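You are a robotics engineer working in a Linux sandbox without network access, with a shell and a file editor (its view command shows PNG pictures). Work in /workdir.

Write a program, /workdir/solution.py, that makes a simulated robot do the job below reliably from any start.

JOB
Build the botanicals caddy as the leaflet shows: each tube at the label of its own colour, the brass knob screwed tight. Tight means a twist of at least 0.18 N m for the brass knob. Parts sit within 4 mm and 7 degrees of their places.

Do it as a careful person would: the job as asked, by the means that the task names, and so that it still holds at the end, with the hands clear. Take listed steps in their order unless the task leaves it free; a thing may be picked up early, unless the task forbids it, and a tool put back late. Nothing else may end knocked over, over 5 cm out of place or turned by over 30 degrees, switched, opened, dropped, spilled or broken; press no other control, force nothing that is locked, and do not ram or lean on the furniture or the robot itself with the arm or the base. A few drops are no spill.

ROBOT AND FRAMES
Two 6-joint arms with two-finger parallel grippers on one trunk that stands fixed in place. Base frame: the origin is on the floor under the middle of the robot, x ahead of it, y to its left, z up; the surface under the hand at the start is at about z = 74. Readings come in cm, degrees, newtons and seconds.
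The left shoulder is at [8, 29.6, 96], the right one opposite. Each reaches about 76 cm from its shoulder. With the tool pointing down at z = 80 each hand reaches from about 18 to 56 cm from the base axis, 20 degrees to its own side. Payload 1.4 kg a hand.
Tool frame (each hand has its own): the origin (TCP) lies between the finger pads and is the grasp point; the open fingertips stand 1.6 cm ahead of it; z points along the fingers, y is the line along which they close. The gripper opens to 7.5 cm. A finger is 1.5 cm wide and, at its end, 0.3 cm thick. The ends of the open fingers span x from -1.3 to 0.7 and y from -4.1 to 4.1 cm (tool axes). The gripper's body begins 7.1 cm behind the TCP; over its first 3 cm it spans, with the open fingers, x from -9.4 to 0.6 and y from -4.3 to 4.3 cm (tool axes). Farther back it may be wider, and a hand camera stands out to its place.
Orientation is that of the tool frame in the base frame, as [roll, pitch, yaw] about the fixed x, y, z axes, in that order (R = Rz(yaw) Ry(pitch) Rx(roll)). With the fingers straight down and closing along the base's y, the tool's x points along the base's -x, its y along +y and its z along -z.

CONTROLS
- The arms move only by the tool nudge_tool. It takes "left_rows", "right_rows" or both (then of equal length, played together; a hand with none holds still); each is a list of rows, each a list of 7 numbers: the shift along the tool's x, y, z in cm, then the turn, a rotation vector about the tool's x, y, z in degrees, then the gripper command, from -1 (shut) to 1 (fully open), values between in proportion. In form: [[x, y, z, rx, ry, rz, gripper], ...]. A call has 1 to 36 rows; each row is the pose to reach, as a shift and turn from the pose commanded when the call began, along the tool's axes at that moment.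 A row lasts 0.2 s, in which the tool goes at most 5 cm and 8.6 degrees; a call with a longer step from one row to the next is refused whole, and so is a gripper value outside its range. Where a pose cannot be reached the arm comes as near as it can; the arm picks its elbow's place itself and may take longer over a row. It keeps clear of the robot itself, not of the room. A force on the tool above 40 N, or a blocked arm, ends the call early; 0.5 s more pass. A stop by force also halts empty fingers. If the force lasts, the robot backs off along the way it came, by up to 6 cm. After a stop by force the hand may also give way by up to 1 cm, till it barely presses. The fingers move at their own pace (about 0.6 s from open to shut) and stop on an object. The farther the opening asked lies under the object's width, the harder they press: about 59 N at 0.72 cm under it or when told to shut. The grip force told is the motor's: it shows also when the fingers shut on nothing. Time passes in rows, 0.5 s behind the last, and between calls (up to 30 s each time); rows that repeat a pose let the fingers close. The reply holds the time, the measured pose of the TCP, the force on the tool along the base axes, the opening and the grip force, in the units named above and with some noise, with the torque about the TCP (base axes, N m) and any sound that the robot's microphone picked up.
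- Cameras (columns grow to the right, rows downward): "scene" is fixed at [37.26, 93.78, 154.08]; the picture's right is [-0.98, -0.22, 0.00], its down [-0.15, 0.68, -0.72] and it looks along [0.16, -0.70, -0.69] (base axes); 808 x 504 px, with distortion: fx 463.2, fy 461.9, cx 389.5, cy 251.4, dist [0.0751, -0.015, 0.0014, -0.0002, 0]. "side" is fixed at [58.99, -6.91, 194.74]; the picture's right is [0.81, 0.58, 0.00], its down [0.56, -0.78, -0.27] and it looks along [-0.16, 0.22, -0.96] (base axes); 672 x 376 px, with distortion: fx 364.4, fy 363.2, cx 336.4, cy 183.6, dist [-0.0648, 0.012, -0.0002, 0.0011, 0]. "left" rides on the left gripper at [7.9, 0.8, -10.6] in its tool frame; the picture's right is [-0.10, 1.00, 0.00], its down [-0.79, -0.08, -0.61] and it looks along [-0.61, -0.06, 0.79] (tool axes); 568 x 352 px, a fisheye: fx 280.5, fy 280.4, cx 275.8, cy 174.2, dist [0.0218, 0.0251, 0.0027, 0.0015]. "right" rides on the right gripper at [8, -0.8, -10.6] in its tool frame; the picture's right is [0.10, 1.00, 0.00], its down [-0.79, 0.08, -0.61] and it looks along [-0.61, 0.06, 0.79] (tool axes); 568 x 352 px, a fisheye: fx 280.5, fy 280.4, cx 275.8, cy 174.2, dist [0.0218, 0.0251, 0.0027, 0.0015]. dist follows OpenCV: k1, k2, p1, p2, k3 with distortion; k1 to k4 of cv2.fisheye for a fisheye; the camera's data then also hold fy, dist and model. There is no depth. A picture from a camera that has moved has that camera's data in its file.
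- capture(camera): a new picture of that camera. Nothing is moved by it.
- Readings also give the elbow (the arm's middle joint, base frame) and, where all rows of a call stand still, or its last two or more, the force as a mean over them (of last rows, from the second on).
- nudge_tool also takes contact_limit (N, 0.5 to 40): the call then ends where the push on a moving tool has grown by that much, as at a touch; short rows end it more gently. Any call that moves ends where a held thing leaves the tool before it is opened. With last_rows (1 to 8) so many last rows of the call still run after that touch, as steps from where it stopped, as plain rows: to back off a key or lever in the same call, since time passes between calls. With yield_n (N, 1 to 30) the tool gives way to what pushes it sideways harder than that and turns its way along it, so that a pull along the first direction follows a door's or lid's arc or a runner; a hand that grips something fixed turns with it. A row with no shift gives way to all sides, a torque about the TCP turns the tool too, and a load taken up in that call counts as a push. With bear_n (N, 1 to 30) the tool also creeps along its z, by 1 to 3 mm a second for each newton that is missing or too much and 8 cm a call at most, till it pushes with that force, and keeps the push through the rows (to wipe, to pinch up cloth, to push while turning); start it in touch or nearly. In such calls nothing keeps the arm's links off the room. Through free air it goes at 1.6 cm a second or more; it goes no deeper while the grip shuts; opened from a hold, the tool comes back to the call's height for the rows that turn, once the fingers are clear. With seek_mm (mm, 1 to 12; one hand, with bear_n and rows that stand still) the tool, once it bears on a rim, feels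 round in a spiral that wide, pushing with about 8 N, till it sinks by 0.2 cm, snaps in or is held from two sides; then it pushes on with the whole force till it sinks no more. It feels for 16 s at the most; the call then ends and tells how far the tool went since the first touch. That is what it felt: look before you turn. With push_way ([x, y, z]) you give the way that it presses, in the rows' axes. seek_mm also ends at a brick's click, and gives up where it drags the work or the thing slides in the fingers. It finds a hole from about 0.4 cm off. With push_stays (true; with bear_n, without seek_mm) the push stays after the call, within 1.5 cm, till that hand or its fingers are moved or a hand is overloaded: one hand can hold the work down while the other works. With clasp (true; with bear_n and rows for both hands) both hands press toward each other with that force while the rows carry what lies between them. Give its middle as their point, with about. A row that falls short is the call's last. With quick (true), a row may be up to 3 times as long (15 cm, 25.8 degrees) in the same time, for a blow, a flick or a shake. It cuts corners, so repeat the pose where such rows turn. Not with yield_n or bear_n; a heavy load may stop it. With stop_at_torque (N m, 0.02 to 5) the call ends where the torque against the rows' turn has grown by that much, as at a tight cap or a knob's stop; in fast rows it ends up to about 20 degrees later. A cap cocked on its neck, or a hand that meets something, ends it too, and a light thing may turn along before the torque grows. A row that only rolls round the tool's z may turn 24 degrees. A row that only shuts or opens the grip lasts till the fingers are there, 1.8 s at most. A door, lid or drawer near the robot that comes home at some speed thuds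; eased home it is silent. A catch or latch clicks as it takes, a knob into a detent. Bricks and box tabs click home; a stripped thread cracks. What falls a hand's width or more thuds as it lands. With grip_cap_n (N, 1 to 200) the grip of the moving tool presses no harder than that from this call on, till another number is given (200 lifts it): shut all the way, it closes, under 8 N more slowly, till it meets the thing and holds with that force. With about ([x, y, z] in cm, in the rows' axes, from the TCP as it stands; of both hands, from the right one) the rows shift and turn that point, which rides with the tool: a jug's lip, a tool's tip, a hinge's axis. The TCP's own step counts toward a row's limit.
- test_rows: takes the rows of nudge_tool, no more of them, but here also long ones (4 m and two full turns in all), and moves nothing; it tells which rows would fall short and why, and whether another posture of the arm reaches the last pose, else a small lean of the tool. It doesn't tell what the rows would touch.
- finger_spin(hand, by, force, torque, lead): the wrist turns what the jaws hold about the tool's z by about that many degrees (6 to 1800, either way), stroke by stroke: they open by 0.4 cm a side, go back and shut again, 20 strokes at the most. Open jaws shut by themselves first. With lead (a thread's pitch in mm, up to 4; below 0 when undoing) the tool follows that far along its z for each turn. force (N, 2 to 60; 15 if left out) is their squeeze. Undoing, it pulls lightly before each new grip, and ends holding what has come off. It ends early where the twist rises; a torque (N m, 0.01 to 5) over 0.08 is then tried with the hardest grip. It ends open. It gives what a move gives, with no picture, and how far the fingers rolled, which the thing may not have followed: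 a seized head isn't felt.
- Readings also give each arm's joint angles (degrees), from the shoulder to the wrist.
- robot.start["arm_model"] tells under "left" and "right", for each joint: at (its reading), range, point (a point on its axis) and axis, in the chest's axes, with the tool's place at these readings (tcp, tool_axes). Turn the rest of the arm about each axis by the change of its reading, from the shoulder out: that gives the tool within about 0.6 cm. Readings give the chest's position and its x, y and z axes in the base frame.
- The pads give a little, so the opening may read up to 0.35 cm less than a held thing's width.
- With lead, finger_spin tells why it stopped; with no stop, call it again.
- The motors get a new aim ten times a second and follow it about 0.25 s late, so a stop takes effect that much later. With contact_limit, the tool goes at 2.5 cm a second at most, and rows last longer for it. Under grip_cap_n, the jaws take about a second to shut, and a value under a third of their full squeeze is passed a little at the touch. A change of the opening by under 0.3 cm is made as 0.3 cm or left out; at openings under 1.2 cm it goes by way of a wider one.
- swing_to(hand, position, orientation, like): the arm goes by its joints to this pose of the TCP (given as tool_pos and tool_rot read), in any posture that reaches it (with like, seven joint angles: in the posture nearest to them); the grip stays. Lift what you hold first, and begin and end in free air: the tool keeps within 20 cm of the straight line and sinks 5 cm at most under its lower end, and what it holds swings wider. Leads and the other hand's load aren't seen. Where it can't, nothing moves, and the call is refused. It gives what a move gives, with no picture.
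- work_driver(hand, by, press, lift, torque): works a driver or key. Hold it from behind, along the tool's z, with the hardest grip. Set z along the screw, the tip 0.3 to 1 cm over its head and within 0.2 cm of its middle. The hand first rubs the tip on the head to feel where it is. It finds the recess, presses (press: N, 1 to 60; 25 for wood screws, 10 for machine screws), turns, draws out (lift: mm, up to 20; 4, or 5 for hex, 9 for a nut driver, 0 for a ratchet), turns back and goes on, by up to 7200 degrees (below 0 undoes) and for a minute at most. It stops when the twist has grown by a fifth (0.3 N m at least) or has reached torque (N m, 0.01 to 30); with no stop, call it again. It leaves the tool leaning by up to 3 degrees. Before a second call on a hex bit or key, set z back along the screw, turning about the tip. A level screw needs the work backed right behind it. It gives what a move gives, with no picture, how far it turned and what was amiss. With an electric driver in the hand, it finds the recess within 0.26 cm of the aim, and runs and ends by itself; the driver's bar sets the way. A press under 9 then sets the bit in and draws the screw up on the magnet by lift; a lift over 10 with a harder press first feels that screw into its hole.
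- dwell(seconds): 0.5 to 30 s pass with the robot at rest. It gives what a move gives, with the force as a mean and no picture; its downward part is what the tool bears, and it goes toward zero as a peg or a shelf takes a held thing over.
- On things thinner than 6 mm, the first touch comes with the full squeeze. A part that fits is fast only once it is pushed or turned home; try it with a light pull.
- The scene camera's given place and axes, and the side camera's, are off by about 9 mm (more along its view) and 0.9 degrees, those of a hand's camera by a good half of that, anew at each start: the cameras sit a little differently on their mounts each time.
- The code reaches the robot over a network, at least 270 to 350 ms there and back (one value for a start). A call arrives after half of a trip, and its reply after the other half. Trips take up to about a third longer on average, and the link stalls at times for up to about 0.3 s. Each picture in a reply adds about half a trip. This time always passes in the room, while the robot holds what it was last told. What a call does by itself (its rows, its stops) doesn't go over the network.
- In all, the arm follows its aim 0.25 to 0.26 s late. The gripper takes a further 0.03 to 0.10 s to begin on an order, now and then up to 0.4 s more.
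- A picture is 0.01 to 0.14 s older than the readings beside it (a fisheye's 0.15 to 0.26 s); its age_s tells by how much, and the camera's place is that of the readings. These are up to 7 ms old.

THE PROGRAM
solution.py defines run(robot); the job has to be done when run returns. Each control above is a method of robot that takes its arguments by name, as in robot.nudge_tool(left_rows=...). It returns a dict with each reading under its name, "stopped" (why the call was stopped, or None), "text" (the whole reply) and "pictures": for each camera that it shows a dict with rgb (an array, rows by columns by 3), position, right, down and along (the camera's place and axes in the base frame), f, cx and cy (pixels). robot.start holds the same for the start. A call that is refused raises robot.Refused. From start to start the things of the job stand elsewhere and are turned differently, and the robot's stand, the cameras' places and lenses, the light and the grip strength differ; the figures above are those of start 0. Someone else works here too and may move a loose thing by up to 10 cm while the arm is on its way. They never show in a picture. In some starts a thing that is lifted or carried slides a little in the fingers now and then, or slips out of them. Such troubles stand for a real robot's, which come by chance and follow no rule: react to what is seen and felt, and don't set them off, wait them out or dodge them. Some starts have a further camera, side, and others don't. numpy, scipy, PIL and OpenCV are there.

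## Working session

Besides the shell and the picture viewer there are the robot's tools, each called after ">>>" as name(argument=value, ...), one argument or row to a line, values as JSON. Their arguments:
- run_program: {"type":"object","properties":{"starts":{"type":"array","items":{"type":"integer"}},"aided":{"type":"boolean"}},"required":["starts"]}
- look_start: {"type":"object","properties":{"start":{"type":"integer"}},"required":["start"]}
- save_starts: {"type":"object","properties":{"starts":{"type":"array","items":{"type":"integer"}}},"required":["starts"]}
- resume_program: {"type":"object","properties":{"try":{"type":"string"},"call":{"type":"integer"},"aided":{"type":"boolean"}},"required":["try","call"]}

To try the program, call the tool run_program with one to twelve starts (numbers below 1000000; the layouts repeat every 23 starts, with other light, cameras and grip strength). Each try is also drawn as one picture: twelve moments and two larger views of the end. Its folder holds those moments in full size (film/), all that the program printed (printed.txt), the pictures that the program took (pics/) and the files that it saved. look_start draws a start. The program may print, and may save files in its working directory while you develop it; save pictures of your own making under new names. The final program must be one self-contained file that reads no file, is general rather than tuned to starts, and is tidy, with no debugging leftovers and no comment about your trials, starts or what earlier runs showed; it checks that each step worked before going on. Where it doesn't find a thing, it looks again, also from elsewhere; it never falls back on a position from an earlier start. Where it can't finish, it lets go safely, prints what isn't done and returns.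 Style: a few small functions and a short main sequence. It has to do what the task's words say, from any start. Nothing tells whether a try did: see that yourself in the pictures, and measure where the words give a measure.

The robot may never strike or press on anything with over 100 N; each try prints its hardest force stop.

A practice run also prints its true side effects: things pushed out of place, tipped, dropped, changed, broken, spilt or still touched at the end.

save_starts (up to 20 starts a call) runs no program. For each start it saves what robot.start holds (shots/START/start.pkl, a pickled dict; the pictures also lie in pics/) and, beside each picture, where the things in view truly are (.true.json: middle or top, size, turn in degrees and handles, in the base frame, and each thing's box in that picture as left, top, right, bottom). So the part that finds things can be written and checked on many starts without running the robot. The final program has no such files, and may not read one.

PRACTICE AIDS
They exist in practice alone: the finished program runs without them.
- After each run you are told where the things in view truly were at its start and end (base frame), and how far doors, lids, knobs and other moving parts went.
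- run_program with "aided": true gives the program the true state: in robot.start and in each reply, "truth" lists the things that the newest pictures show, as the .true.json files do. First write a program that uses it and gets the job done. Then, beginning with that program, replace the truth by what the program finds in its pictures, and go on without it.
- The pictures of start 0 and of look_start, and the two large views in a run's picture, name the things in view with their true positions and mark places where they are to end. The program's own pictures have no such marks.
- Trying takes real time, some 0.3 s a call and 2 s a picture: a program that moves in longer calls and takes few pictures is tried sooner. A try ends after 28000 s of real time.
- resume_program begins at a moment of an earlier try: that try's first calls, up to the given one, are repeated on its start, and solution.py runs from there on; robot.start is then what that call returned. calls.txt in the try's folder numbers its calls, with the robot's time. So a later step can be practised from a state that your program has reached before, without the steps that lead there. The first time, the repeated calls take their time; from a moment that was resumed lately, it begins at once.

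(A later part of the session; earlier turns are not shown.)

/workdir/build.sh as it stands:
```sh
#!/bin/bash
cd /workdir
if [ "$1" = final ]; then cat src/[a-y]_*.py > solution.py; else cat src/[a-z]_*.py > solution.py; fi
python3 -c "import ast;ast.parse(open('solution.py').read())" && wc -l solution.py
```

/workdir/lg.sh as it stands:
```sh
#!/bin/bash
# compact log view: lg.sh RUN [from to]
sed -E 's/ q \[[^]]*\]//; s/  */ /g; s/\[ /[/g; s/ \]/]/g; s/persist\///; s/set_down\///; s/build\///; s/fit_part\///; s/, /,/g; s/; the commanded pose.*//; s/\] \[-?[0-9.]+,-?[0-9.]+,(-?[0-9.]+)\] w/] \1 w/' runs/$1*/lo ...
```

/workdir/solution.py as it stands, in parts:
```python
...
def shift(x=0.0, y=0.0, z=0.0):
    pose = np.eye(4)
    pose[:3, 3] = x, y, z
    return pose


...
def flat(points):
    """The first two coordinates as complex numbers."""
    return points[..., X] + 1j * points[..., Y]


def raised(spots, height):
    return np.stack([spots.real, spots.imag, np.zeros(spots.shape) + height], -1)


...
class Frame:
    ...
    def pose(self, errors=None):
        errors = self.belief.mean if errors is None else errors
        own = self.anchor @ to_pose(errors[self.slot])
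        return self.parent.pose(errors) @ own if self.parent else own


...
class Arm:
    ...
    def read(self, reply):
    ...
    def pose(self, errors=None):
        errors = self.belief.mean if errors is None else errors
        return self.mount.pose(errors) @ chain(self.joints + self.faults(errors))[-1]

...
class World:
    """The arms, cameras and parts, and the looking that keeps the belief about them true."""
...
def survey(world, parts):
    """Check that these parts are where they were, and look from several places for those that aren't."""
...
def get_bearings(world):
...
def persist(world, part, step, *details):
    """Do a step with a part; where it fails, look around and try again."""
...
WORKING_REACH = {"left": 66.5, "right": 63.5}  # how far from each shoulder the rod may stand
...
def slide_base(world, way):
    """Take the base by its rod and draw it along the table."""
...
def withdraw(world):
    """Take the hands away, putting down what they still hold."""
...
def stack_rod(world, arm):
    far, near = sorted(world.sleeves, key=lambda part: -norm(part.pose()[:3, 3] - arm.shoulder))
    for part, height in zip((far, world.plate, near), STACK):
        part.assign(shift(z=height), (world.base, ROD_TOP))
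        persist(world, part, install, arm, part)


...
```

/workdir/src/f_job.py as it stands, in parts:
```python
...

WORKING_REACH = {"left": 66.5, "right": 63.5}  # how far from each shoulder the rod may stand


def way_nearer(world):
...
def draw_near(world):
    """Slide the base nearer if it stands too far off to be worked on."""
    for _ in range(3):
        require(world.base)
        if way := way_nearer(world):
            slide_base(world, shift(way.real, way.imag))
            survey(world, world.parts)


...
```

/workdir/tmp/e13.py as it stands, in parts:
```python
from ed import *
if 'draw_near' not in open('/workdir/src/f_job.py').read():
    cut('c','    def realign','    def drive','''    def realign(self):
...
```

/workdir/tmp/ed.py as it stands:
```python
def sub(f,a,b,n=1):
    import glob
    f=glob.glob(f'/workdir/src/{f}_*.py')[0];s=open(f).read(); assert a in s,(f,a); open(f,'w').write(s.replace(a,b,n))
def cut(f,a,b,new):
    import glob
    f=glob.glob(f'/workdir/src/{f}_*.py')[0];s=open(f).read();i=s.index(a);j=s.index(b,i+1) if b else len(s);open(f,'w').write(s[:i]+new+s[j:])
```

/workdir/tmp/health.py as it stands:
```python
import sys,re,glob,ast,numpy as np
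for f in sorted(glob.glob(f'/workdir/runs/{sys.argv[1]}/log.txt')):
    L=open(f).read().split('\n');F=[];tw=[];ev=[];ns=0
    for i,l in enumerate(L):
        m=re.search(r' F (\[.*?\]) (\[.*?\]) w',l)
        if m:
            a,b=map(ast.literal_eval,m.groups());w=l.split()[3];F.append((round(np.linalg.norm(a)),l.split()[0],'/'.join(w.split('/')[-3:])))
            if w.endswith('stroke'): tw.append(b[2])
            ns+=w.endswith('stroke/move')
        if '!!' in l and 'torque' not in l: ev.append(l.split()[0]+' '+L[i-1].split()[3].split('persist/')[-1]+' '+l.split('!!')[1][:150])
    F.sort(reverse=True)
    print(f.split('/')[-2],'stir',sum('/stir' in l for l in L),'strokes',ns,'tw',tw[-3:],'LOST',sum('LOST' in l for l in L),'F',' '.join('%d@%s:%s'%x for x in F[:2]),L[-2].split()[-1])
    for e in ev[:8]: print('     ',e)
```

>>> run_program(
  starts=[428,312,424,405],
  aided=true,
)

```text
start 428: the program ran to its end; ended at 1306 s after 606 calls; force stops 0; side effects: none; picture: runs/030_start428/film.png
truly, at the start (base frame, cm): marble caddy base middle [59.3, -6.2, 81.1], turned -175.0 degrees; walnut sleeve middle [69.4, 30.4, 76.1], turned -64.0 degrees; walnut sleeve middle [39.3, 27.4, 76.1], turned 72.0 degrees; bamboo guide plate middle [52.6, 18.2, 75.2], turned 80.0 degrees; blue-capped pea flower tube middle [38.6, -30.4, 79.8], turned -126.0 degrees; red-capped hibiscus tube middle [48.8, -32.4, 79.8], turned -105.0 degrees; yellow-capped chamomile tube middle [39.7, -24.9, 79.8], turned -108.0 degrees; purple-capped lavender tube middle [48.8, -26.8, 79.8], turned -87.0 degrees; green-capped mint tube middle [40.8, -19.4, 79.8], turned -90.0 degrees; pink-capped rose tube middle [37.5, -35.9, 79.8], turned -81.0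 degrees; orange-capped calendula tube middle [48.9, -38.0, 79.8], turned -60.0 degrees; brass knob middle [74.0, 13.4, 75.8], turned -91.0 degrees; bamboo tube holder middle [39.1, -27.7, 75.3], turned -101.0 degrees; bamboo tube holder middle [48.8, -32.4, 75.3], turned -89.0 degrees; bamboo valve holder middle [-12.0, -63.7, 75.1], turned 180.0 degrees
truly, at the end (base frame, cm): marble caddy base middle [59.3, -6.2, 81.1], turned -176.0 degrees; walnut sleeve middle [59.2, -6.3, 78.1], turned -100.0 degrees; walnut sleeve middle [59.2, -6.3, 84.7], turned 11.0 degrees; bamboo guide plate middle [59.3, -6.3, 81.4], turned 30.0 degrees; blue-capped pea flower tube middle [58.9, -0.4, 80.1], turned -100.0 degrees; red-capped hibiscus tube middle [54.6, -3.0, 80.1], turned -80.0 degrees; yellow-capped chamomile tube middle [53.7, -7.9, 80.1], turned -100.0 degrees; purple-capped lavender tube middle [57.3, -11.6, 80.1], turned -80.0 degrees; green-capped mint tube middle [62.2, -11.4, 80.1], turned -73.0 degrees; pink-capped rose tube middle [65.0, -7.0, 80.1], turned -46.0 degrees; orange-capped calendula tube middle [63.5, -2.4, 80.1], turned -25.0 degrees; brass knob middle [59.3, -6.3, 88.6], turned -125.0 degrees; bamboo tube holder middle [39.1, -27.7, 75.3], turned -101.0 degrees; bamboo tube holder middle [48.6, -32.4, 75.3], turned -90.0 degrees
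The caddy is built and its knob is tight.

start 312: the program ran to its end; ended at 1315 s after 618 calls; force stops 0; side effects: none; picture: runs/030_start312/film.png
truly, at the start (base frame, cm): marble caddy base middle [52.0, 4.3, 81.1], turned -84.0 degrees; walnut sleeve middle [46.0, 19.3, 76.1], turned -72.0 degrees; walnut sleeve middle [67.2, 39.7, 76.1], turned 49.0 degrees; bamboo guide plate middle [45.4, 31.1, 75.2], turned -85.0 degrees; blue-capped pea flower tube middle [40.3, -26.6, 79.8], turned -98.0 degrees; red-capped hibiscus tube middle [58.1, -19.6, 79.8], turned -94.0 degrees; yellow-capped chamomile tube middle [38.7, -21.3, 79.8], turned -80.0 degrees; purple-capped lavender tube middle [56.9, -14.2, 79.8], turned -76.0 degrees; green-capped mint tube middle [37.0, -15.9, 79.8], turned -62.0 degrees; pink-capped rose tube middle [41.9, -32.0, 79.8], turned -53.0 degrees; orange-capped calendula tube middle [59.3, -25.1, 79.8], turned -49.0 degrees; brass knob middle [62.0, 33.7, 75.8], turned 85.0 degrees; bamboo tube holder middle [39.5, -24.0, 75.3], turned -73.0 degrees
truly, at the end (base frame, cm): marble caddy base middle [52.0, 4.3, 81.1], turned -84.0 degrees; walnut sleeve middle [52.0, 4.4, 84.7], turned -66.0 degrees; walnut sleeve middle [52.1, 4.4, 78.1], turned -3.0 degrees; bamboo guide plate middle [52.0, 4.4, 81.4], turned -136.0 degrees; blue-capped pea flower tube middle [46.3, 3.8, 80.1], turned -67.0 degrees; red-capped hibiscus tube middle [49.0, -0.5, 80.1], turned -79.0 degrees; yellow-capped chamomile tube middle [53.9, -1.1, 80.1], turned -66.0 degrees; purple-capped lavender tube middle [57.6, 2.4, 80.1], turned -45.0 degrees; green-capped mint tube middle [57.0, 7.2, 80.1], turned -48.0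 degrees; pink-capped rose tube middle [52.9, 10.2, 80.1], turned -47.0 degrees; orange-capped calendula tube middle [48.0, 8.5, 80.1], turned -25.0 degrees; brass knob middle [52.1, 4.3, 88.6], turned 50.0 degrees; bamboo tube holder middle [39.5, -24.0, 75.3], turned -73.0 degrees; bamboo tube holder middle [58.0, -19.7, 75.3], turned -77.0 degrees
The caddy is built and its knob is tight.

start 424: the program ran to its end; ended at 1268 s after 597 calls; force stops 0; side effects: none; picture: runs/030_start424/film.png
truly, at the start (base frame, cm): marble caddy base middle [63.0, -3.4, 81.1], turned -179.0 degrees; walnut sleeve middle [33.0, 34.0, 76.1], turned -118.0 degrees; walnut sleeve middle [52.1, 41.4, 76.1], turned 126.0 degrees; bamboo guide plate middle [51.5, 21.8, 75.2], turned -103.0 degrees; blue-capped pea flower tube middle [36.6, -22.4, 79.8], turned -96.0 degrees; red-capped hibiscus tube middle [59.6, -24.1, 79.8], turned -139.0 degrees; yellow-capped chamomile tube middle [34.8, -17.1, 79.8], turned -78.0 degrees; purple-capped lavender tube middle [62.7, -19.4, 79.8], turned -121.0 degrees; green-capped mint tube middle [33.0, -11.8, 79.8], turned -60.0 degrees; pink-capped rose tube middle [38.4, -27.7, 79.8], turned -51.0 degrees; orange-capped calendula tube middle [56.5, -28.7, 79.8], turned -94.0 degrees; brass knob middle [68.2, 20.8, 75.8], turned -75.0 degrees; bamboo tube holder middle [35.7, -19.7, 75.3], turned -71.0 degrees; bamboo tube holder middle [59.6, -24.1, 75.3], turned -123.0 degrees
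truly, at the end (base frame, cm): marble caddy base middle [61.4, 2.9, 81.1], turned -178.0 degrees; walnut sleeve middle [61.4, 2.9, 84.7], turned 156.0 degrees; walnut sleeve middle [61.4, 2.8, 78.1], turned 95.0 degrees; bamboo guide plate middle [61.4, 2.8, 81.4], turned -127.0 degrees; blue-capped pea flower tube middle [61.3, 8.7, 80.1], turned -123.0 degrees; red-capped hibiscus tube middle [56.9, 6.3, 80.1], turned -116.0 degrees; yellow-capped chamomile tube middle [55.8, 1.4, 80.1], turned -71.0 degrees; purple-capped lavender tube middle [59.1, -2.5, 80.1], turned -116.0 degrees; green-capped mint tube middle [64.2, -2.2, 80.1], turned -72.0 degrees; pink-capped rose tube middle [67.1, 1.8, 80.1], turned -46.0 degrees; orange-capped calendula tube middle [65.8, 6.6, 80.1], turned -71.0 degrees; brass knob middle [61.4, 2.8, 88.6], turned -104.0 degrees; bamboo tube holder middle [35.6, -19.8, 75.3], turned -71.0 degrees; bamboo tube holder middle [59.2, -24.1, 75.3], turned -124.0 degrees
Looking again: the base is not where it should be.
The caddy is built and its knob is tight.

start 405: the program ran to its end; ended at 1339 s after 661 calls; force stops 0; side effects: none; picture: runs/030_start405/film.png
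truly, at the start (base frame, cm): marble caddy base middle [59.3, -6.2, 81.1], turned -175.0 degrees; walnut sleeve middle [69.4, 30.4, 76.1], turned -64.0 degrees; walnut sleeve middle [39.3, 27.4, 76.1], turned 72.0 degrees; bamboo guide plate middle [52.6, 18.2, 75.2], turned 80.0 degrees; blue-capped pea flower tube middle [38.6, -30.4, 79.8], turned -126.0 degrees; red-capped hibiscus tube middle [48.8, -32.4, 79.8], turned -105.0 degrees; yellow-capped chamomile tube middle [39.7, -24.9, 79.8], turned -108.0 degrees; purple-capped lavender tube middle [48.8, -26.8, 79.8], turned -87.0 degrees; green-capped mint tube middle [40.8, -19.4, 79.8], turned -90.0 degrees; pink-capped rose tube middle [37.5, -35.9, 79.8], turned -81.0 degrees; orange-capped calendula tube middle [48.9, -38.0, 79.8], turned -60.0 degrees; brass knob middle [74.0, 13.4, 75.8], turned -91.0 degrees; bamboo tube holder middle [39.1, -27.7, 75.3], turned -101.0 degrees; bamboo tube holder middle [48.8, -32.4, 75.3], turned -89.0 degrees; bamboo valve holder middle [-12.0, -63.7, 75.1], turned 180.0 degrees
truly, at the end (base frame, cm): marble caddy base middle [59.4, -6.3, 81.1], turned -175.0 degrees; walnut sleeve middle [59.4, -6.3, 78.1], turned -106.0 degrees; walnut sleeve middle [59.4, -6.3, 84.7], turned 27.0 degrees; bamboo guide plate middle [59.5, -6.3, 81.4], turned 29.0 degrees; blue-capped pea flower tube middle [59.0, -0.5, 80.1], turned -100.0 degrees; red-capped hibiscus tube middle [54.6, -3.0, 80.1], turned -79.0 degrees; yellow-capped chamomile tube middle [53.9, -8.0, 80.1], turned -100.0 degrees; purple-capped lavender tube middle [57.3, -11.7, 80.1], turned -80.0 degrees; green-capped mint tube middle [62.4, -11.3, 80.1], turned -72.0 degrees; pink-capped rose tube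 middle [65.2, -7.1, 80.1], turned -42.0 degrees; orange-capped calendula tube middle [63.6, -2.3, 80.1], turned -27.0 degrees; brass knob middle [59.4, -6.3, 88.6], turned -125.0 degrees; bamboo tube holder middle [39.1, -27.7, 75.3], turned -101.0 degrees; bamboo tube holder middle [48.7, -32.4, 75.3], turned -89.0 degrees
The caddy is built and its knob is tight.
```

```bash
cd /workdir && python3 tmp/health.py '030*'; grep -c slide_base runs/030*/log.txt; grep -h "find base\|TROUBLE" runs/030_start424/log.txt | cut -c1-200; rm -rf bak/src030; cp -r src bak/src030
```

```text
030_start312 stir 2 strokes 22 tw [-0.14, 0.68, 0.59] LOST 0 F 14@212:set_down/lower/move 11@494:persist/tighten/stroke 106
030_start405 stir 3 strokes 26 tw [0.28, 0.42, 0.84] LOST 0 F 14@633:persist/tighten/stroke 13@128:set_down/enter/stir 109
030_start424 stir 2 strokes 23 tw [-0.05, 0.53, 0.41] LOST 2 F 12@538:persist/tighten/stroke 12@53:draw_near/slide_base/move 135
030_start428 stir 1 strokes 26 tw [0.16, 0.67, 0.85] LOST 0 F 11@600:persist/tighten/stroke 11@595:persist/tighten/stroke 104
runs/030_start312/log.txt:0
runs/030_start405/log.txt:0
runs/030_start424/log.txt:4
runs/030_start428/log.txt:0
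   7    9.9    find base at [63.18 -4.23 81.1 ] tilt 0.0 | err [ 0.18 -0.83 -0.  ] tt 0 yawerr 0.2
  19   47.1 TROUBLE the base is not where it should be
  26   57.7    find base at [63.31  2.15 81.09] tilt 0.0 | err [ 0.31 -0.15 -0.01] tt 0 yawerr -0.2
  61  170.2    find base at [61.69  2.97 81.14] tilt 0.0 | err [0.19 0.07 0.04] tt 0 yawerr 0.7
```

```bash
cd /workdir && ./lg.sh 030_start424 44 66; ls runs/030_start424 runs/030_start424/pics | head -60
```

```text
 44 135.1 l get_bearings/take_stock/survey/clear_view/go_lookout/travel 9 [27.7 32. 97.4] miss [-0.03 -0.07 -0.06] F [-0.4,0.3,1.2] -0.05 w 7.5
 45 137.7 r get_bearings/take_stock/survey/clear_view/go_lookout/travel 9 [27.7 -32.2 97.3] miss [-0.01 -0.1 -0.13] F [0.0,0.8,1.2] 0.0 w 7.5
 50 139.0 track base ok 30 25 5 10 30 25 5 10 10 5 25 30 at [63.23 2.31 81.09] tilt 0.0 | err [0.23 0.01 -0.01] tt 0 yawerr -0.3
 50 139.0 track guide plate ok 57 44 37 48 56 44 37 48 48 37 44 56 at [51.76 21.92 75.23] tilt 0.0 | err [0.03 0.11 0.05] tt 0 yawerr 0.5
 50 139.0 track blue tube ok 14 11 20 6 14 11 20 7 6 20 11 14 at [36.92 -22.35 79.86] tilt 0.2 | err [0.09 0.04 0.07] tt 0
 50 139.0 track red tube ok 15 12 17 12 15 12 16 12 12 16 12 15 at [59.89 -23.95 79.83] tilt 0.2 | err [0.07 0.13 0.04] tt 0
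 50 139.0 track yellow tube ok 13 10 16 10 13 10 16 10 10 16 10 13 at [35.13 -17.05 79.86] tilt 0.2 | err [0.11 0.04 0.07] tt 0
 50 139.0 track purple tube ok 15 12 14 0 15 11 14 0 0 14 12 15 at [62.96 -19.31 79.81] tilt 0.2 | err [0.04 0.08 0.02] tt 0
 50 139.0 track green tube ok 15 10 21 15 15 10 21 15 15 21 10 15 at [33.28 -11.8 79.85] tilt 0.1 | err [0.06 -0.01 0.06] tt 0
 50 139.0 track pink tube ok 12 9 17 4 12 9 17 4 4 17 9 12 at [38.77 -27.65 79.86] tilt 0.3 | err [0.15 0.03 0.07] tt 0
 50 139.0 track orange tube ok 14 11 15 9 14 11 15 9 9 15 11 14 at [56.83 -28.64 79.83] tilt 0.1 | err [0.11 0.04 0.04] tt 0
 50 139.0 track sleeve ok 13 9 9 10 13 9 9 10 10 9 9 13 at [52.24 41.51 76.1] tilt 0.0 | err [-0.08 0.09 0.01] tt 0
 50 139.0 track sleeve ok 13 0 11 16 13 0 11 16 17 11 0 13 at [33.11 34.06 76.1] tilt 0.1 | err [-0.1 0.04 0.01] tt 0
 50 139.0 track knob ok 22 17 0 15 22 17 0 15 15 0 17 22 at [68.44 20.95 75.8] tilt 0.0 | err [0.02 0.14 0.01] tt 0
 51 153.7 l draw_near/slide_base/travel 32 [62.8 2.6 81.6] miss [0.12 -0.04 0.36] F [-1.6,2.0,2.5] -0.03 w 7.5
 52 155.1 l draw_near/slide_base/grip 1 [62.9 2.6 81.6] F [-2.2,1.2,1.7] 0.01 w 0.78
 53 157.7 l draw_near/slide_base/move 9 [61.3 3.1 81.8] miss [0.86 0.83 0.1] F [9.9,-2.4,-5.6] 0.03 w 0.78
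 54 159.3 l draw_near/slide_base/grip 1 [60.5 2.4 81.3] F [1.9,-0.6,-2.3] 0.0 w 7.5
 55 166.3 l draw_near/survey/clear_view/go_lookout/travel 31 [27.5 32. 97.5] miss [-0.19 0.01 0.01] F [1.9,-0.6,0.9] -0.02 w 7.5
 56 168.9 r draw_near/survey/clear_view/go_lookout/travel 9 [27.5 -32.1 97.3] miss [-0.21 0.01 -0.1] F [0.2,-0.4,-1.2] 0.02 w 7.5
 61 170.2 find base at [61.69 2.97 81.14] tilt 0.0 | err [0.19 0.07 0.04] tt 0 yawerr 0.7
 61 170.2 track guide plate ok 56 44 35 49 56 44 35 49 49 35 44 56 at [51.76 21.93 75.24] tilt 0.0 | err [0.06 0.06 0.02] tt 0 yawerr 0.5
 61 170.2 track blue tube ok 14 11 20 7 14 11 20 7 8 20 11 14 at [36.91 -22.33 79.87] tilt 0.1 | err [0.12 0.01 0.05] tt 0
 61 170.2 track red tube ok 15 12 15 12 15 12 15 12 12 16 12 15 at [59.89 -23.93 79.83] tilt 0.2 | err [0.09 0.11 0.01] tt 0
 61 170.2 track yellow tube ok 13 10 15 10 13 10 15 10 10 16 10 13 at [35.14 -17.03 79.86] tilt 0.2 | err [0.14 0.01 0.05] tt 0
 61 170.2 track purple tube ok 15 12 14 0 15 11 15 0 0 15 11 15 at [62.95 -19.29 79.81] tilt 0.2 | err [0.05 0.06 -0.] tt 0
 61 170.2 track green tube ok 14 10 21 16 14 10 21 16 16 21 10 14 at [33.29 -11.78 79.85] tilt 0.1 | err [0.09 -0.03 0.04] tt 0
 61 170.2 track pink tube ok 12 9 17 4 12 9 17 4 4 17 8 12 at [38.78 -27.63 79.87] tilt 0.4 | err [0.18 0.02 0.05] tt 0
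 61 170.2 track orange tube ok 14 11 15 10 14 10 15 10 10 16 10 14 at [56.83 -28.63 79.83] tilt 0.2 | err [0.13 0.02 0.02] tt 0
 61 170.2 track sleeve ok 13 9 9 10 13 9 9 10 10 9 9 13 at [52.26 41.5 76.1] tilt 0.0 | err [-0.04 0.05 -0.01] tt 0
 61 170.2 track sleeve ok 13 0 11 16 13 0 11 16 16 11 0 13 at [33.14 34.06 76.1] tilt 0.1 | err [-0.06 0.01 -0.01] tt 0
 61 170.2 track knob ok 22 17 0 16 22 17 0 16 16 0 17 22 at [68.44 20.95 75.8] tilt 0.0 | err [0.04 0.1 -0.01] tt 0
 61 170.2 PLAN left sleeve cost 0.6 tilt 50
 62 189.5 l stack_rod/fetch/pick_up/travel 23 [51.9 41.5 81.4] miss [0.16 0.17 0.19] F [-0.2,0.7,2.1] -0.07 w 4.59
 64 190.8 track sleeve ok 29 30 at [52.22 41.52 76.1] tilt 0.0 | err [-0.07 0.06 -0.01] tt 0
 65 193.3 l stack_rod/fetch/pick_up/move 5 [51.6 41.3 78.8] miss [-0.09 -0.09 -0.02] F [0.1,0.0,2.3] 0.01 w 4.59
runs/030_start424:
calls.txt
film
film.png
log.txt
ops.pkl
pics
printed.txt
solution.py

runs/030_start424/pics:
000_left.json
000_left.png
000_right.json
000_right.png
000_scene.json
000_scene.png
000_side.json
000_side.png
005_scene.json
005_scene.png
006_side.json
006_side.png
007_right.json
007_right.png
008_left.json
008_left.png
012_left.json
012_left.png
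016_left.json
016_left.png
020_left.json
020_left.png
024_left.json
024_left.png
029_scene.json
029_scene.png
030_side.json
030_side.png
031_right.json
031_right.png
032_left.json
032_left.png
036_left.json
036_left.png
042_right.json
042_right.png
046_right.json
046_right.png
050_right.json
050_right.png
054_right.json
054_right.png
060_scene.json
060_scene.png
061_side.json
061_side.png
062_right.json
062_right.png
063_left.json
```

View /workdir/runs/030_start424/film.png

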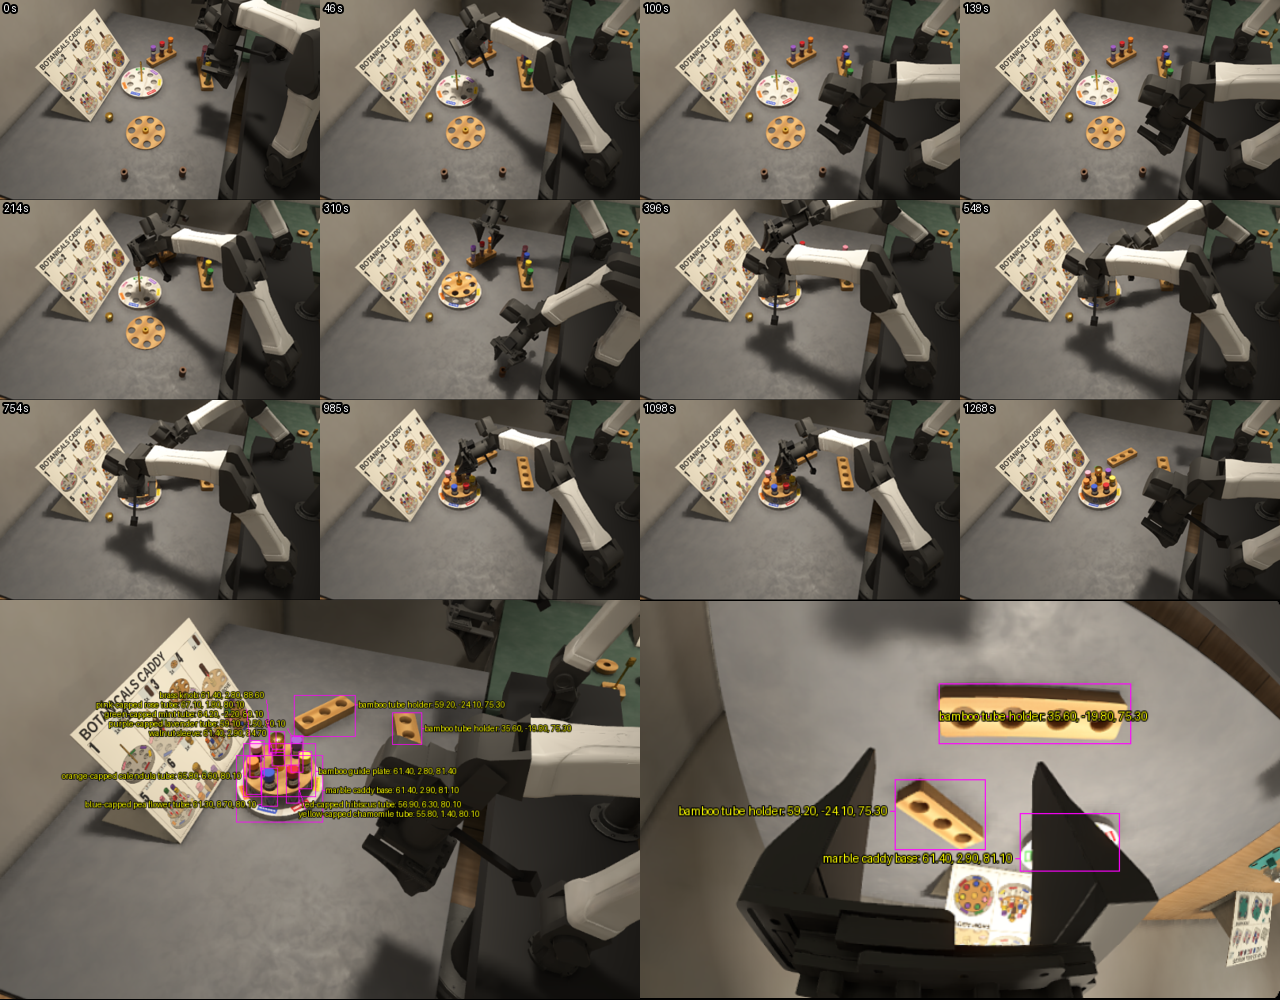

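```bash
cd /workdir && cat > tmp/exp_slide.py <<'EOF'
def _run(robot):
    world = World(robot)
    left, right = world.arms.values()
    get_bearings(world)
    b = world.base.pose()[:3, 3]
    if b[1] < -5:
        slide_base(world, shift(10, -0.5)); survey(world, world.parts)
    else:
        WORKING_REACH.update(left=abs(flat(b - left.shoulder)) - 7, right=abs(flat(b - right.shoulder)) - 7)
    persist(world, world.base, draw_near)
    stack_rod(world, left)
    withdraw(world)
EOF
./build.sh && cat tmp/exp_slide.py >> solution.py
```

```text
1559 solution.py
```

>>> run_program(
  starts=[451,447],
  aided=true,
)

```text
start 451: the program ran to its end; ended at 364 s after 157 calls; force stops 0; side effects: none; picture: runs/031_start451/film.png
truly, at the start (base frame, cm): marble caddy base middle [59.3, -6.2, 81.1], turned -175.0 degrees; walnut sleeve middle [69.4, 30.4, 76.1], turned -64.0 degrees; walnut sleeve middle [39.3, 27.4, 76.1], turned 72.0 degrees; bamboo guide plate middle [52.6, 18.2, 75.2], turned 80.0 degrees; blue-capped pea flower tube middle [38.6, -30.4, 79.8], turned -126.0 degrees; red-capped hibiscus tube middle [48.8, -32.4, 79.8], turned -105.0 degrees; yellow-capped chamomile tube middle [39.7, -24.9, 79.8], turned -108.0 degrees; purple-capped lavender tube middle [48.8, -26.8, 79.8], turned -87.0 degrees; green-capped mint tube middle [40.8, -19.4, 79.8], turned -90.0 degrees; pink-capped rose tube middle [37.5, -35.9, 79.8], turned -81.0 degrees; orange-capped calendula tube middle [48.9, -38.0, 79.8], turned -60.0 degrees; brass knob middle [74.0, 13.4, 75.8], turned -91.0 degrees; bamboo tube holder middle [39.1, -27.7, 75.3], turned -101.0 degrees; bamboo tube holder middle [48.8, -32.4, 75.3], turned -89.0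 degrees
truly, at the end (base frame, cm): marble caddy base middle [64.0, -4.1, 81.1], turned 177.0 degrees; walnut sleeve middle [63.9, -4.1, 78.1], turned -106.0 degrees; walnut sleeve middle [63.9, -4.2, 84.7], turned -9.0 degrees; bamboo guide plate middle [63.9, -4.2, 81.4], turned 75.0 degrees; blue-capped pea flower tube middle [38.6, -30.4, 79.8], turned -126.0 degrees; red-capped hibiscus tube middle [48.8, -32.4, 79.8], turned -105.0 degrees; yellow-capped chamomile tube middle [39.7, -24.9, 79.8], turned -108.0 degrees; purple-capped lavender tube middle [48.8, -26.8, 79.8], turned -87.0 degrees; green-capped mint tube middle [40.8, -19.4, 79.8], turned -90.0 degrees; pink-capped rose tube middle [37.5, -35.9, 79.8], turned -81.0 degrees; orange-capped calendula tube middle [48.9, -38.0, 79.8], turned -60.0 degrees; brass knob middle [74.0, 13.4, 75.8], turned -91.0 degrees; bamboo tube holder middle [39.1, -27.7, 75.3], turned -101.0 degrees; bamboo tube holder middle [48.8, -32.4, 75.3], turned -89.0 degrees

start 447: the program ran to its end; ended at 407 s after 177 calls; force stops 0; side effects: none; picture: runs/031_start447/film.png
truly, at the start (base frame, cm): marble caddy base middle [63.0, -3.4, 81.1], turned -179.0 degrees; walnut sleeve middle [33.0, 34.0, 76.1], turned -118.0 degrees; walnut sleeve middle [52.1, 41.4, 76.1], turned 126.0 degrees; bamboo guide plate middle [51.5, 21.8, 75.2], turned -103.0 degrees; blue-capped pea flower tube middle [36.6, -22.4, 79.8], turned -96.0 degrees; red-capped hibiscus tube middle [59.6, -24.1, 79.8], turned -139.0 degrees; yellow-capped chamomile tube middle [34.8, -17.1, 79.8], turned -78.0 degrees; purple-capped lavender tube middle [62.7, -19.4, 79.8], turned -121.0 degrees; green-capped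 mint tube middle [33.0, -11.8, 79.8], turned -60.0 degrees; pink-capped rose tube middle [38.4, -27.7, 79.8], turned -51.0 degrees; orange-capped calendula tube middle [56.5, -28.7, 79.8], turned -94.0 degrees; brass knob middle [68.2, 20.8, 75.8], turned -75.0 degrees; bamboo tube holder middle [35.7, -19.7, 75.3], turned -71.0 degrees; bamboo tube holder middle [59.6, -24.1, 75.3], turned -123.0 degrees
truly, at the end (base frame, cm): marble caddy base middle [49.9, 5.0, 81.1], turned -167.0 degrees; walnut sleeve middle [49.9, 4.9, 84.7], turned -152.0 degrees; walnut sleeve middle [49.9, 5.0, 78.1], turned 84.0 degrees; bamboo guide plate middle [49.8, 4.9, 81.4], turned -116.0 degrees; blue-capped pea flower tube middle [36.6, -22.4, 79.8], turned -96.0 degrees; red-capped hibiscus tube middle [59.6, -24.1, 79.8], turned -139.0 degrees; yellow-capped chamomile tube middle [34.8, -17.1, 79.8], turned -78.0 degrees; purple-capped lavender tube middle [62.7, -19.4, 79.8], turned -121.0 degrees; green-capped mint tube middle [33.0, -11.8, 79.8], turned -60.0 degrees; pink-capped rose tube middle [38.4, -27.7, 79.8], turned -51.0 degrees; orange-capped calendula tube middle [56.5, -28.7, 79.8], turned -94.0 degrees; brass knob middle [68.2, 20.8, 75.8], turned -75.0 degrees; bamboo tube holder middle [35.7, -19.7, 75.3], turned -71.0 degrees; bamboo tube holder middle [59.6, -24.1, 75.3], turned -123.0 degrees
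Looking again: the base is not where it should be.
```

```bash
cd /workdir && python3 tmp/health.py '031*'; for s in 451 447; do ./lg.sh 031_start$s | grep "slide_base\|find base\|TROUBLE\|PLAN"; echo; done
```

```text
031_start447 stir 0 strokes 0 tw [] LOST 2 F 11@53:draw_near/slide_base/move 10@75:draw_near/slide_base/move 76
031_start451 stir 0 strokes 0 tw [] LOST 0 F 16@43:slide_base/move 13@54:draw_near/slide_base/move 57
 7 9.7 find base at [58.9 -6.6 81.1] tilt 0.0 | err [-0.4 -0.4 -0.] tt 0 yawerr -0.6
 41 113.7 r slide_base/travel 28 [58.6 -6.7 81.4] miss [0.04 0.14 0.2] F [0.5,-0.8,1.0] 0.04 w 7.51
 42 115.1 r slide_base/grip 1 [58.6 -6.5 81.4] F [0.8,0.0,1.4] 0.12 w 0.78
 43 121.6 r slide_base/move 28 [65.5 -4.4 80.2] miss [-2.9 2.43 -1.12] F [-15.7,-0.4,4.3] -0.13 w 0.62
 44 123.2 r slide_base/grip 1 [68.2 -6.6 81.3] F [-4.4,-0.5,1.5] 0.03 w 7.48
 51 134.6 find base at [64.45 -4.48 81.1] tilt 0.0 | err [-0.15 0.02 0.] tt 0 yawerr -0.3
 52 153.0 l draw_near/slide_base/travel 34 [63.9 -4.2 81.5] miss [0.05 -0.04 0.44] F [-1.6,1.6,2.1] 0.02 w 7.51
 53 154.6 l draw_near/slide_base/grip 1 [64. -4.2 81.5] F [-1.1,0.9,1.7] -0.04 w 0.78
 54 156.7 l draw_near/slide_base/move 6 [63.2 -3.8 81.6] miss [0.73 0.05 0.13] F [10.9,-4.6,-5.2] -0.02 w 0.78
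 55 159.1 l draw_near/slide_base/grip 1 [63.3 -3.8 81.5] F [-0.4,-0.3,-0.1] -0.05 w 7.51
 62 170.7 find base at [63.73 -4.06 81.14] tilt 0.0 | err [-0.17 0.04 0.04] tt 0 yawerr -0.2
 62 170.7 PLAN left sleeve cost 2.4 tilt 55
 94 242.1 PLAN left guide plate cost 14.1 tilt 55
 126 296.7 PLAN left sleeve cost 7.1 tilt 55

 7 9.5 find base at [63.06 -3.5 81.1] tilt 0.0 | err [0.06 -0.1 -0.] tt 0 yawerr -0.3
 19 40.6 TROUBLE the base is not where it should be
 26 51.1 find base at [56.83 3.42 81.1] tilt 0.0 | err [0.33 0.32 -0.] tt 0 yawerr -0.2
 51 142.3 l draw_near/slide_base/travel 29 [56.5 3.8 82.2] miss [0.24 0.07 0.57] F [1.3,0.8,1.5] -0.04 w 7.5
 52 143.8 l draw_near/slide_base/grip 1 [56.4 3.7 82.1] F [0.0,0.5,1.8] 0.0 w 0.78
 53 149.4 l draw_near/slide_base/move 24 [50.1 5.1 82.1] miss [2.21 1.33 0.01] F [9.6,1.0,-5.2] 0.03 w 0.78
 54 150.8 l draw_near/slide_base/grip 1 [48.3 3.8 81.6] F [2.7,-1.4,-1.3] 0.04 w 7.5
 61 160.9 find base at [50.65 5.12 81.17] tilt 0.0 | err [0.15 0.42 0.07] tt 0 yawerr 0.0
 62 177.8 l draw_near/slide_base/travel 27 [50.2 5.4 81.3] miss [-0.14 -0.12 -0.28] F [-0.4,-0.4,1.1] -0.03 w 7.5
 63 179.2 l draw_near/slide_base/grip 1 [50.1 5.4 81.2] F [0.2,0.2,0.6] -0.01 w 0.75
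 64 182.0 l draw_near/slide_base/move 10 [49.6 5.2 81.3] miss [1.85 1.76 0.03] F [9.3,1.9,-3.9] -0.04 w 0.78
 65 183.4 l draw_near/slide_base/grip 1 [48. 3.6 80.9] F [2.3,-2.3,-1.8] 0.06 w 7.5
 72 193.5 find base at [50.34 5.17 81.07] tilt 0.0 | err [0.14 0.27 -0.03] tt 0 yawerr 0.5
 73 208.8 l draw_near/slide_base/travel 26 [50. 5.9 81.6] miss [0.07 0.16 0.05] F [-0.5,0.0,2.6] 0.04 w 7.5
 74 210.4 l draw_near/slide_base/grip 1 [49.8 5.7 81.4] F [0.6,-0.4,1.3] -0.21 w 0.78
 75 213.2 l draw_near/slide_base/move 10 [49.3 5.4 81.5] miss [1.82 1.68 0.04] F [9.4,2.5,-3.7] -0.09 w 0.78
 76 214.8 l draw_near/slide_base/grip 1 [47.8 3.8 81.2] F [2.8,-1.4,-2.1] 0.07 w 7.5
 83 224.8 find base at [50.04 5.33 81.1] tilt 0.0 | err [0.14 0.33 -0.] tt 0 yawerr -0.3
 83 224.8 PLAN left sleeve cost 0.6 tilt 50
 115 292.4 PLAN left guide plate cost 4.4 tilt 40
 143 340.1 PLAN left sleeve cost 0.8 tilt 25
```

```bash
cd /workdir && python3 - <<'EOF'
import sys; sys.path.insert(0,'tmp')
from ed import *
s=open('src/f_job.py').read()
if 'TRAIL' not in s:
    sub('f','''WORKING_REACH = {"left": 66.5, "right": 63.5}  # how far from each shoulder the rod may stand
''','''WORKING_REACH = {"left": 66.5, "right": 63.5}  # how far from each shoulder the rod may stand
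TRAIL = 2.5  # how far a soft arm stays behind its command when it drags the base
''')
    sub('f','slide_base(world, shift(way.real, way.imag))','slide_base(world, shift(*raised(way + TRAIL * way / abs(way), 0)))')
EOF
sed -i 's/shift(10, -0.5)/shift(11.5, -3.5)/' tmp/exp_slide.py
./build.sh && cat tmp/exp_slide.py >> solution.py; grep -n TRAIL solution.py
```

```text
1560 solution.py
1288:TRAIL = 2.5  # how far a soft arm stays behind its command when it drags the base
1323:            slide_base(world, shift(*raised(way + TRAIL * way / abs(way), 0)))
```

>>> run_program(
  starts=[474],
  aided=true,
)

```text
start 474: the program ran to its end; ended at 397 s after 162 calls; force stops 0; side effects: none; picture: runs/032_start474/film.png
truly, at the start (base frame, cm): marble caddy base middle [59.3, -6.2, 81.1], turned -175.0 degrees; walnut sleeve middle [69.4, 30.4, 76.1], turned -64.0 degrees; walnut sleeve middle [39.3, 27.4, 76.1], turned 72.0 degrees; bamboo guide plate middle [52.6, 18.2, 75.2], turned 80.0 degrees; blue-capped pea flower tube middle [38.6, -30.4, 79.8], turned -126.0 degrees; red-capped hibiscus tube middle [48.8, -32.4, 79.8], turned -105.0 degrees; yellow-capped chamomile tube middle [39.7, -24.9, 79.8], turned -108.0 degrees; purple-capped lavender tube middle [48.8, -26.8, 79.8], turned -87.0 degrees; green-capped mint tube middle [40.8, -19.4, 79.8], turned -90.0 degrees; pink-capped rose tube middle [37.5, -35.9, 79.8], turned -81.0 degrees; orange-capped calendula tube middle [48.9, -38.0, 79.8], turned -60.0 degrees; brass knob middle [74.0, 13.4, 75.8], turned -91.0 degrees; bamboo tube holder middle [39.1, -27.7, 75.3], turned -101.0 degrees; bamboo tube holder middle [48.8, -32.4, 75.3], turned -89.0 degrees
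truly, at the end (base frame, cm): marble caddy base middle [62.3, -2.5, 81.1], turned 166.0 degrees; walnut sleeve middle [62.2, -2.5, 78.1], turned -92.0 degrees; walnut sleeve middle [62.2, -2.6, 84.7], turned 20.0 degrees; bamboo guide plate middle [62.3, -2.6, 81.4], turned 64.0 degrees; blue-capped pea flower tube middle [38.6, -30.4, 79.8], turned -126.0 degrees; red-capped hibiscus tube middle [48.8, -32.4, 79.8], turned -105.0 degrees; yellow-capped chamomile tube middle [39.7, -24.9, 79.8], turned -108.0 degrees; purple-capped lavender tube middle [48.8, -26.8, 79.8], turned -87.0 degrees; green-capped mint tube middle [40.8, -19.4, 79.8], turned -90.0 degrees; pink-capped rose tube middle [37.5, -35.9, 79.8], turned -81.0 degrees; orange-capped calendula tube middle [48.9, -38.0, 79.8], turned -60.0 degrees; brass knob middle [74.0, 13.4, 75.8], turned -91.0 degrees; bamboo tube holder middle [39.1, -27.7, 75.3], turned -101.0 degrees; bamboo tube holder middle [48.8, -32.4, 75.3], turned -89.0 degrees
```

```bash
cd /workdir && python3 tmp/health.py '032*'; ./lg.sh 032_start474 | grep "slide_base\|find base\|TROUBLE\|PLAN"; rm -rf bak/src032; cp -r src bak/src032; ./build.sh final; grep -n "truth\|open(\|pickle\|Dev\b" solution.py; python3 -m pyflakes solution.py 2>&1 | head; md5sum solution.py
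```

```text
032_start474 stir 1 strokes 0 tw [] LOST 0 F 14@43:slide_base/move 11@54:draw_near/slide_base/move 66
 7 10.3 find base at [58.84 -6.53 81.1] tilt 0.0 | err [-0.46 -0.33 -0.] tt 0 yawerr -0.4
 41 124.5 r slide_base/travel 29 [58.7 -6.9 81.9] miss [0.32 0.05 0.69] F [0.1,-0.5,1.2] 0.03 w 7.5
 42 126.2 r slide_base/grip 1 [58.6 -6.6 81.8] F [0.7,0.1,2.2] 0.17 w 0.77
 43 133.8 r slide_base/move 33 [67.1 -5. 81.2] miss [-2.96 4.93 -0.57] F [-13.4,2.8,2.7] -0.1 w 0.73
 44 135.6 r slide_base/grip 1 [68.8 -7.7 81.3] F [-6.0,0.7,0.6] 0.11 w 7.5
 51 147.1 find base at [66.52 -4.72 81.09] tilt 0.0 | err [-0.38 -0.22 -0.01] tt 0 yawerr 0.6
 52 166.8 l draw_near/slide_base/travel 35 [66.3 -4.5 81.7] miss [0.25 -0.2 0.84] F [0.6,-0.4,0.4] 0.06 w 7.5
 53 168.3 l draw_near/slide_base/grip 1 [66.3 -4.5 81.8] F [-2.5,2.3,1.3] -0.05 w 0.77
 54 172.6 l draw_near/slide_base/move 17 [61.6 -2.6 81.9] miss [1.12 0.89 0.08] F [9.6,-3.3,-4.5] -0.04 w 0.77
 55 174.1 l draw_near/slide_base/grip 1 [60.5 -3.6 81.7] F [2.5,-1.8,-1.2] -0.01 w 7.49
 62 185.7 find base at [61.87 -2.64 81.1] tilt 0.0 | err [-0.43 -0.14 0.] tt 0 yawerr 0.4
 62 185.7 PLAN left sleeve cost 1.1 tilt 55
 96 263.2 PLAN left guide plate cost 4.8 tilt 50
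 129 326.5 PLAN left sleeve cost 5.2 tilt 50
1449 solution.py
python3.13: No module named pyflakes
d73dd8e239d074748f03902520c786e0  solution.py
```

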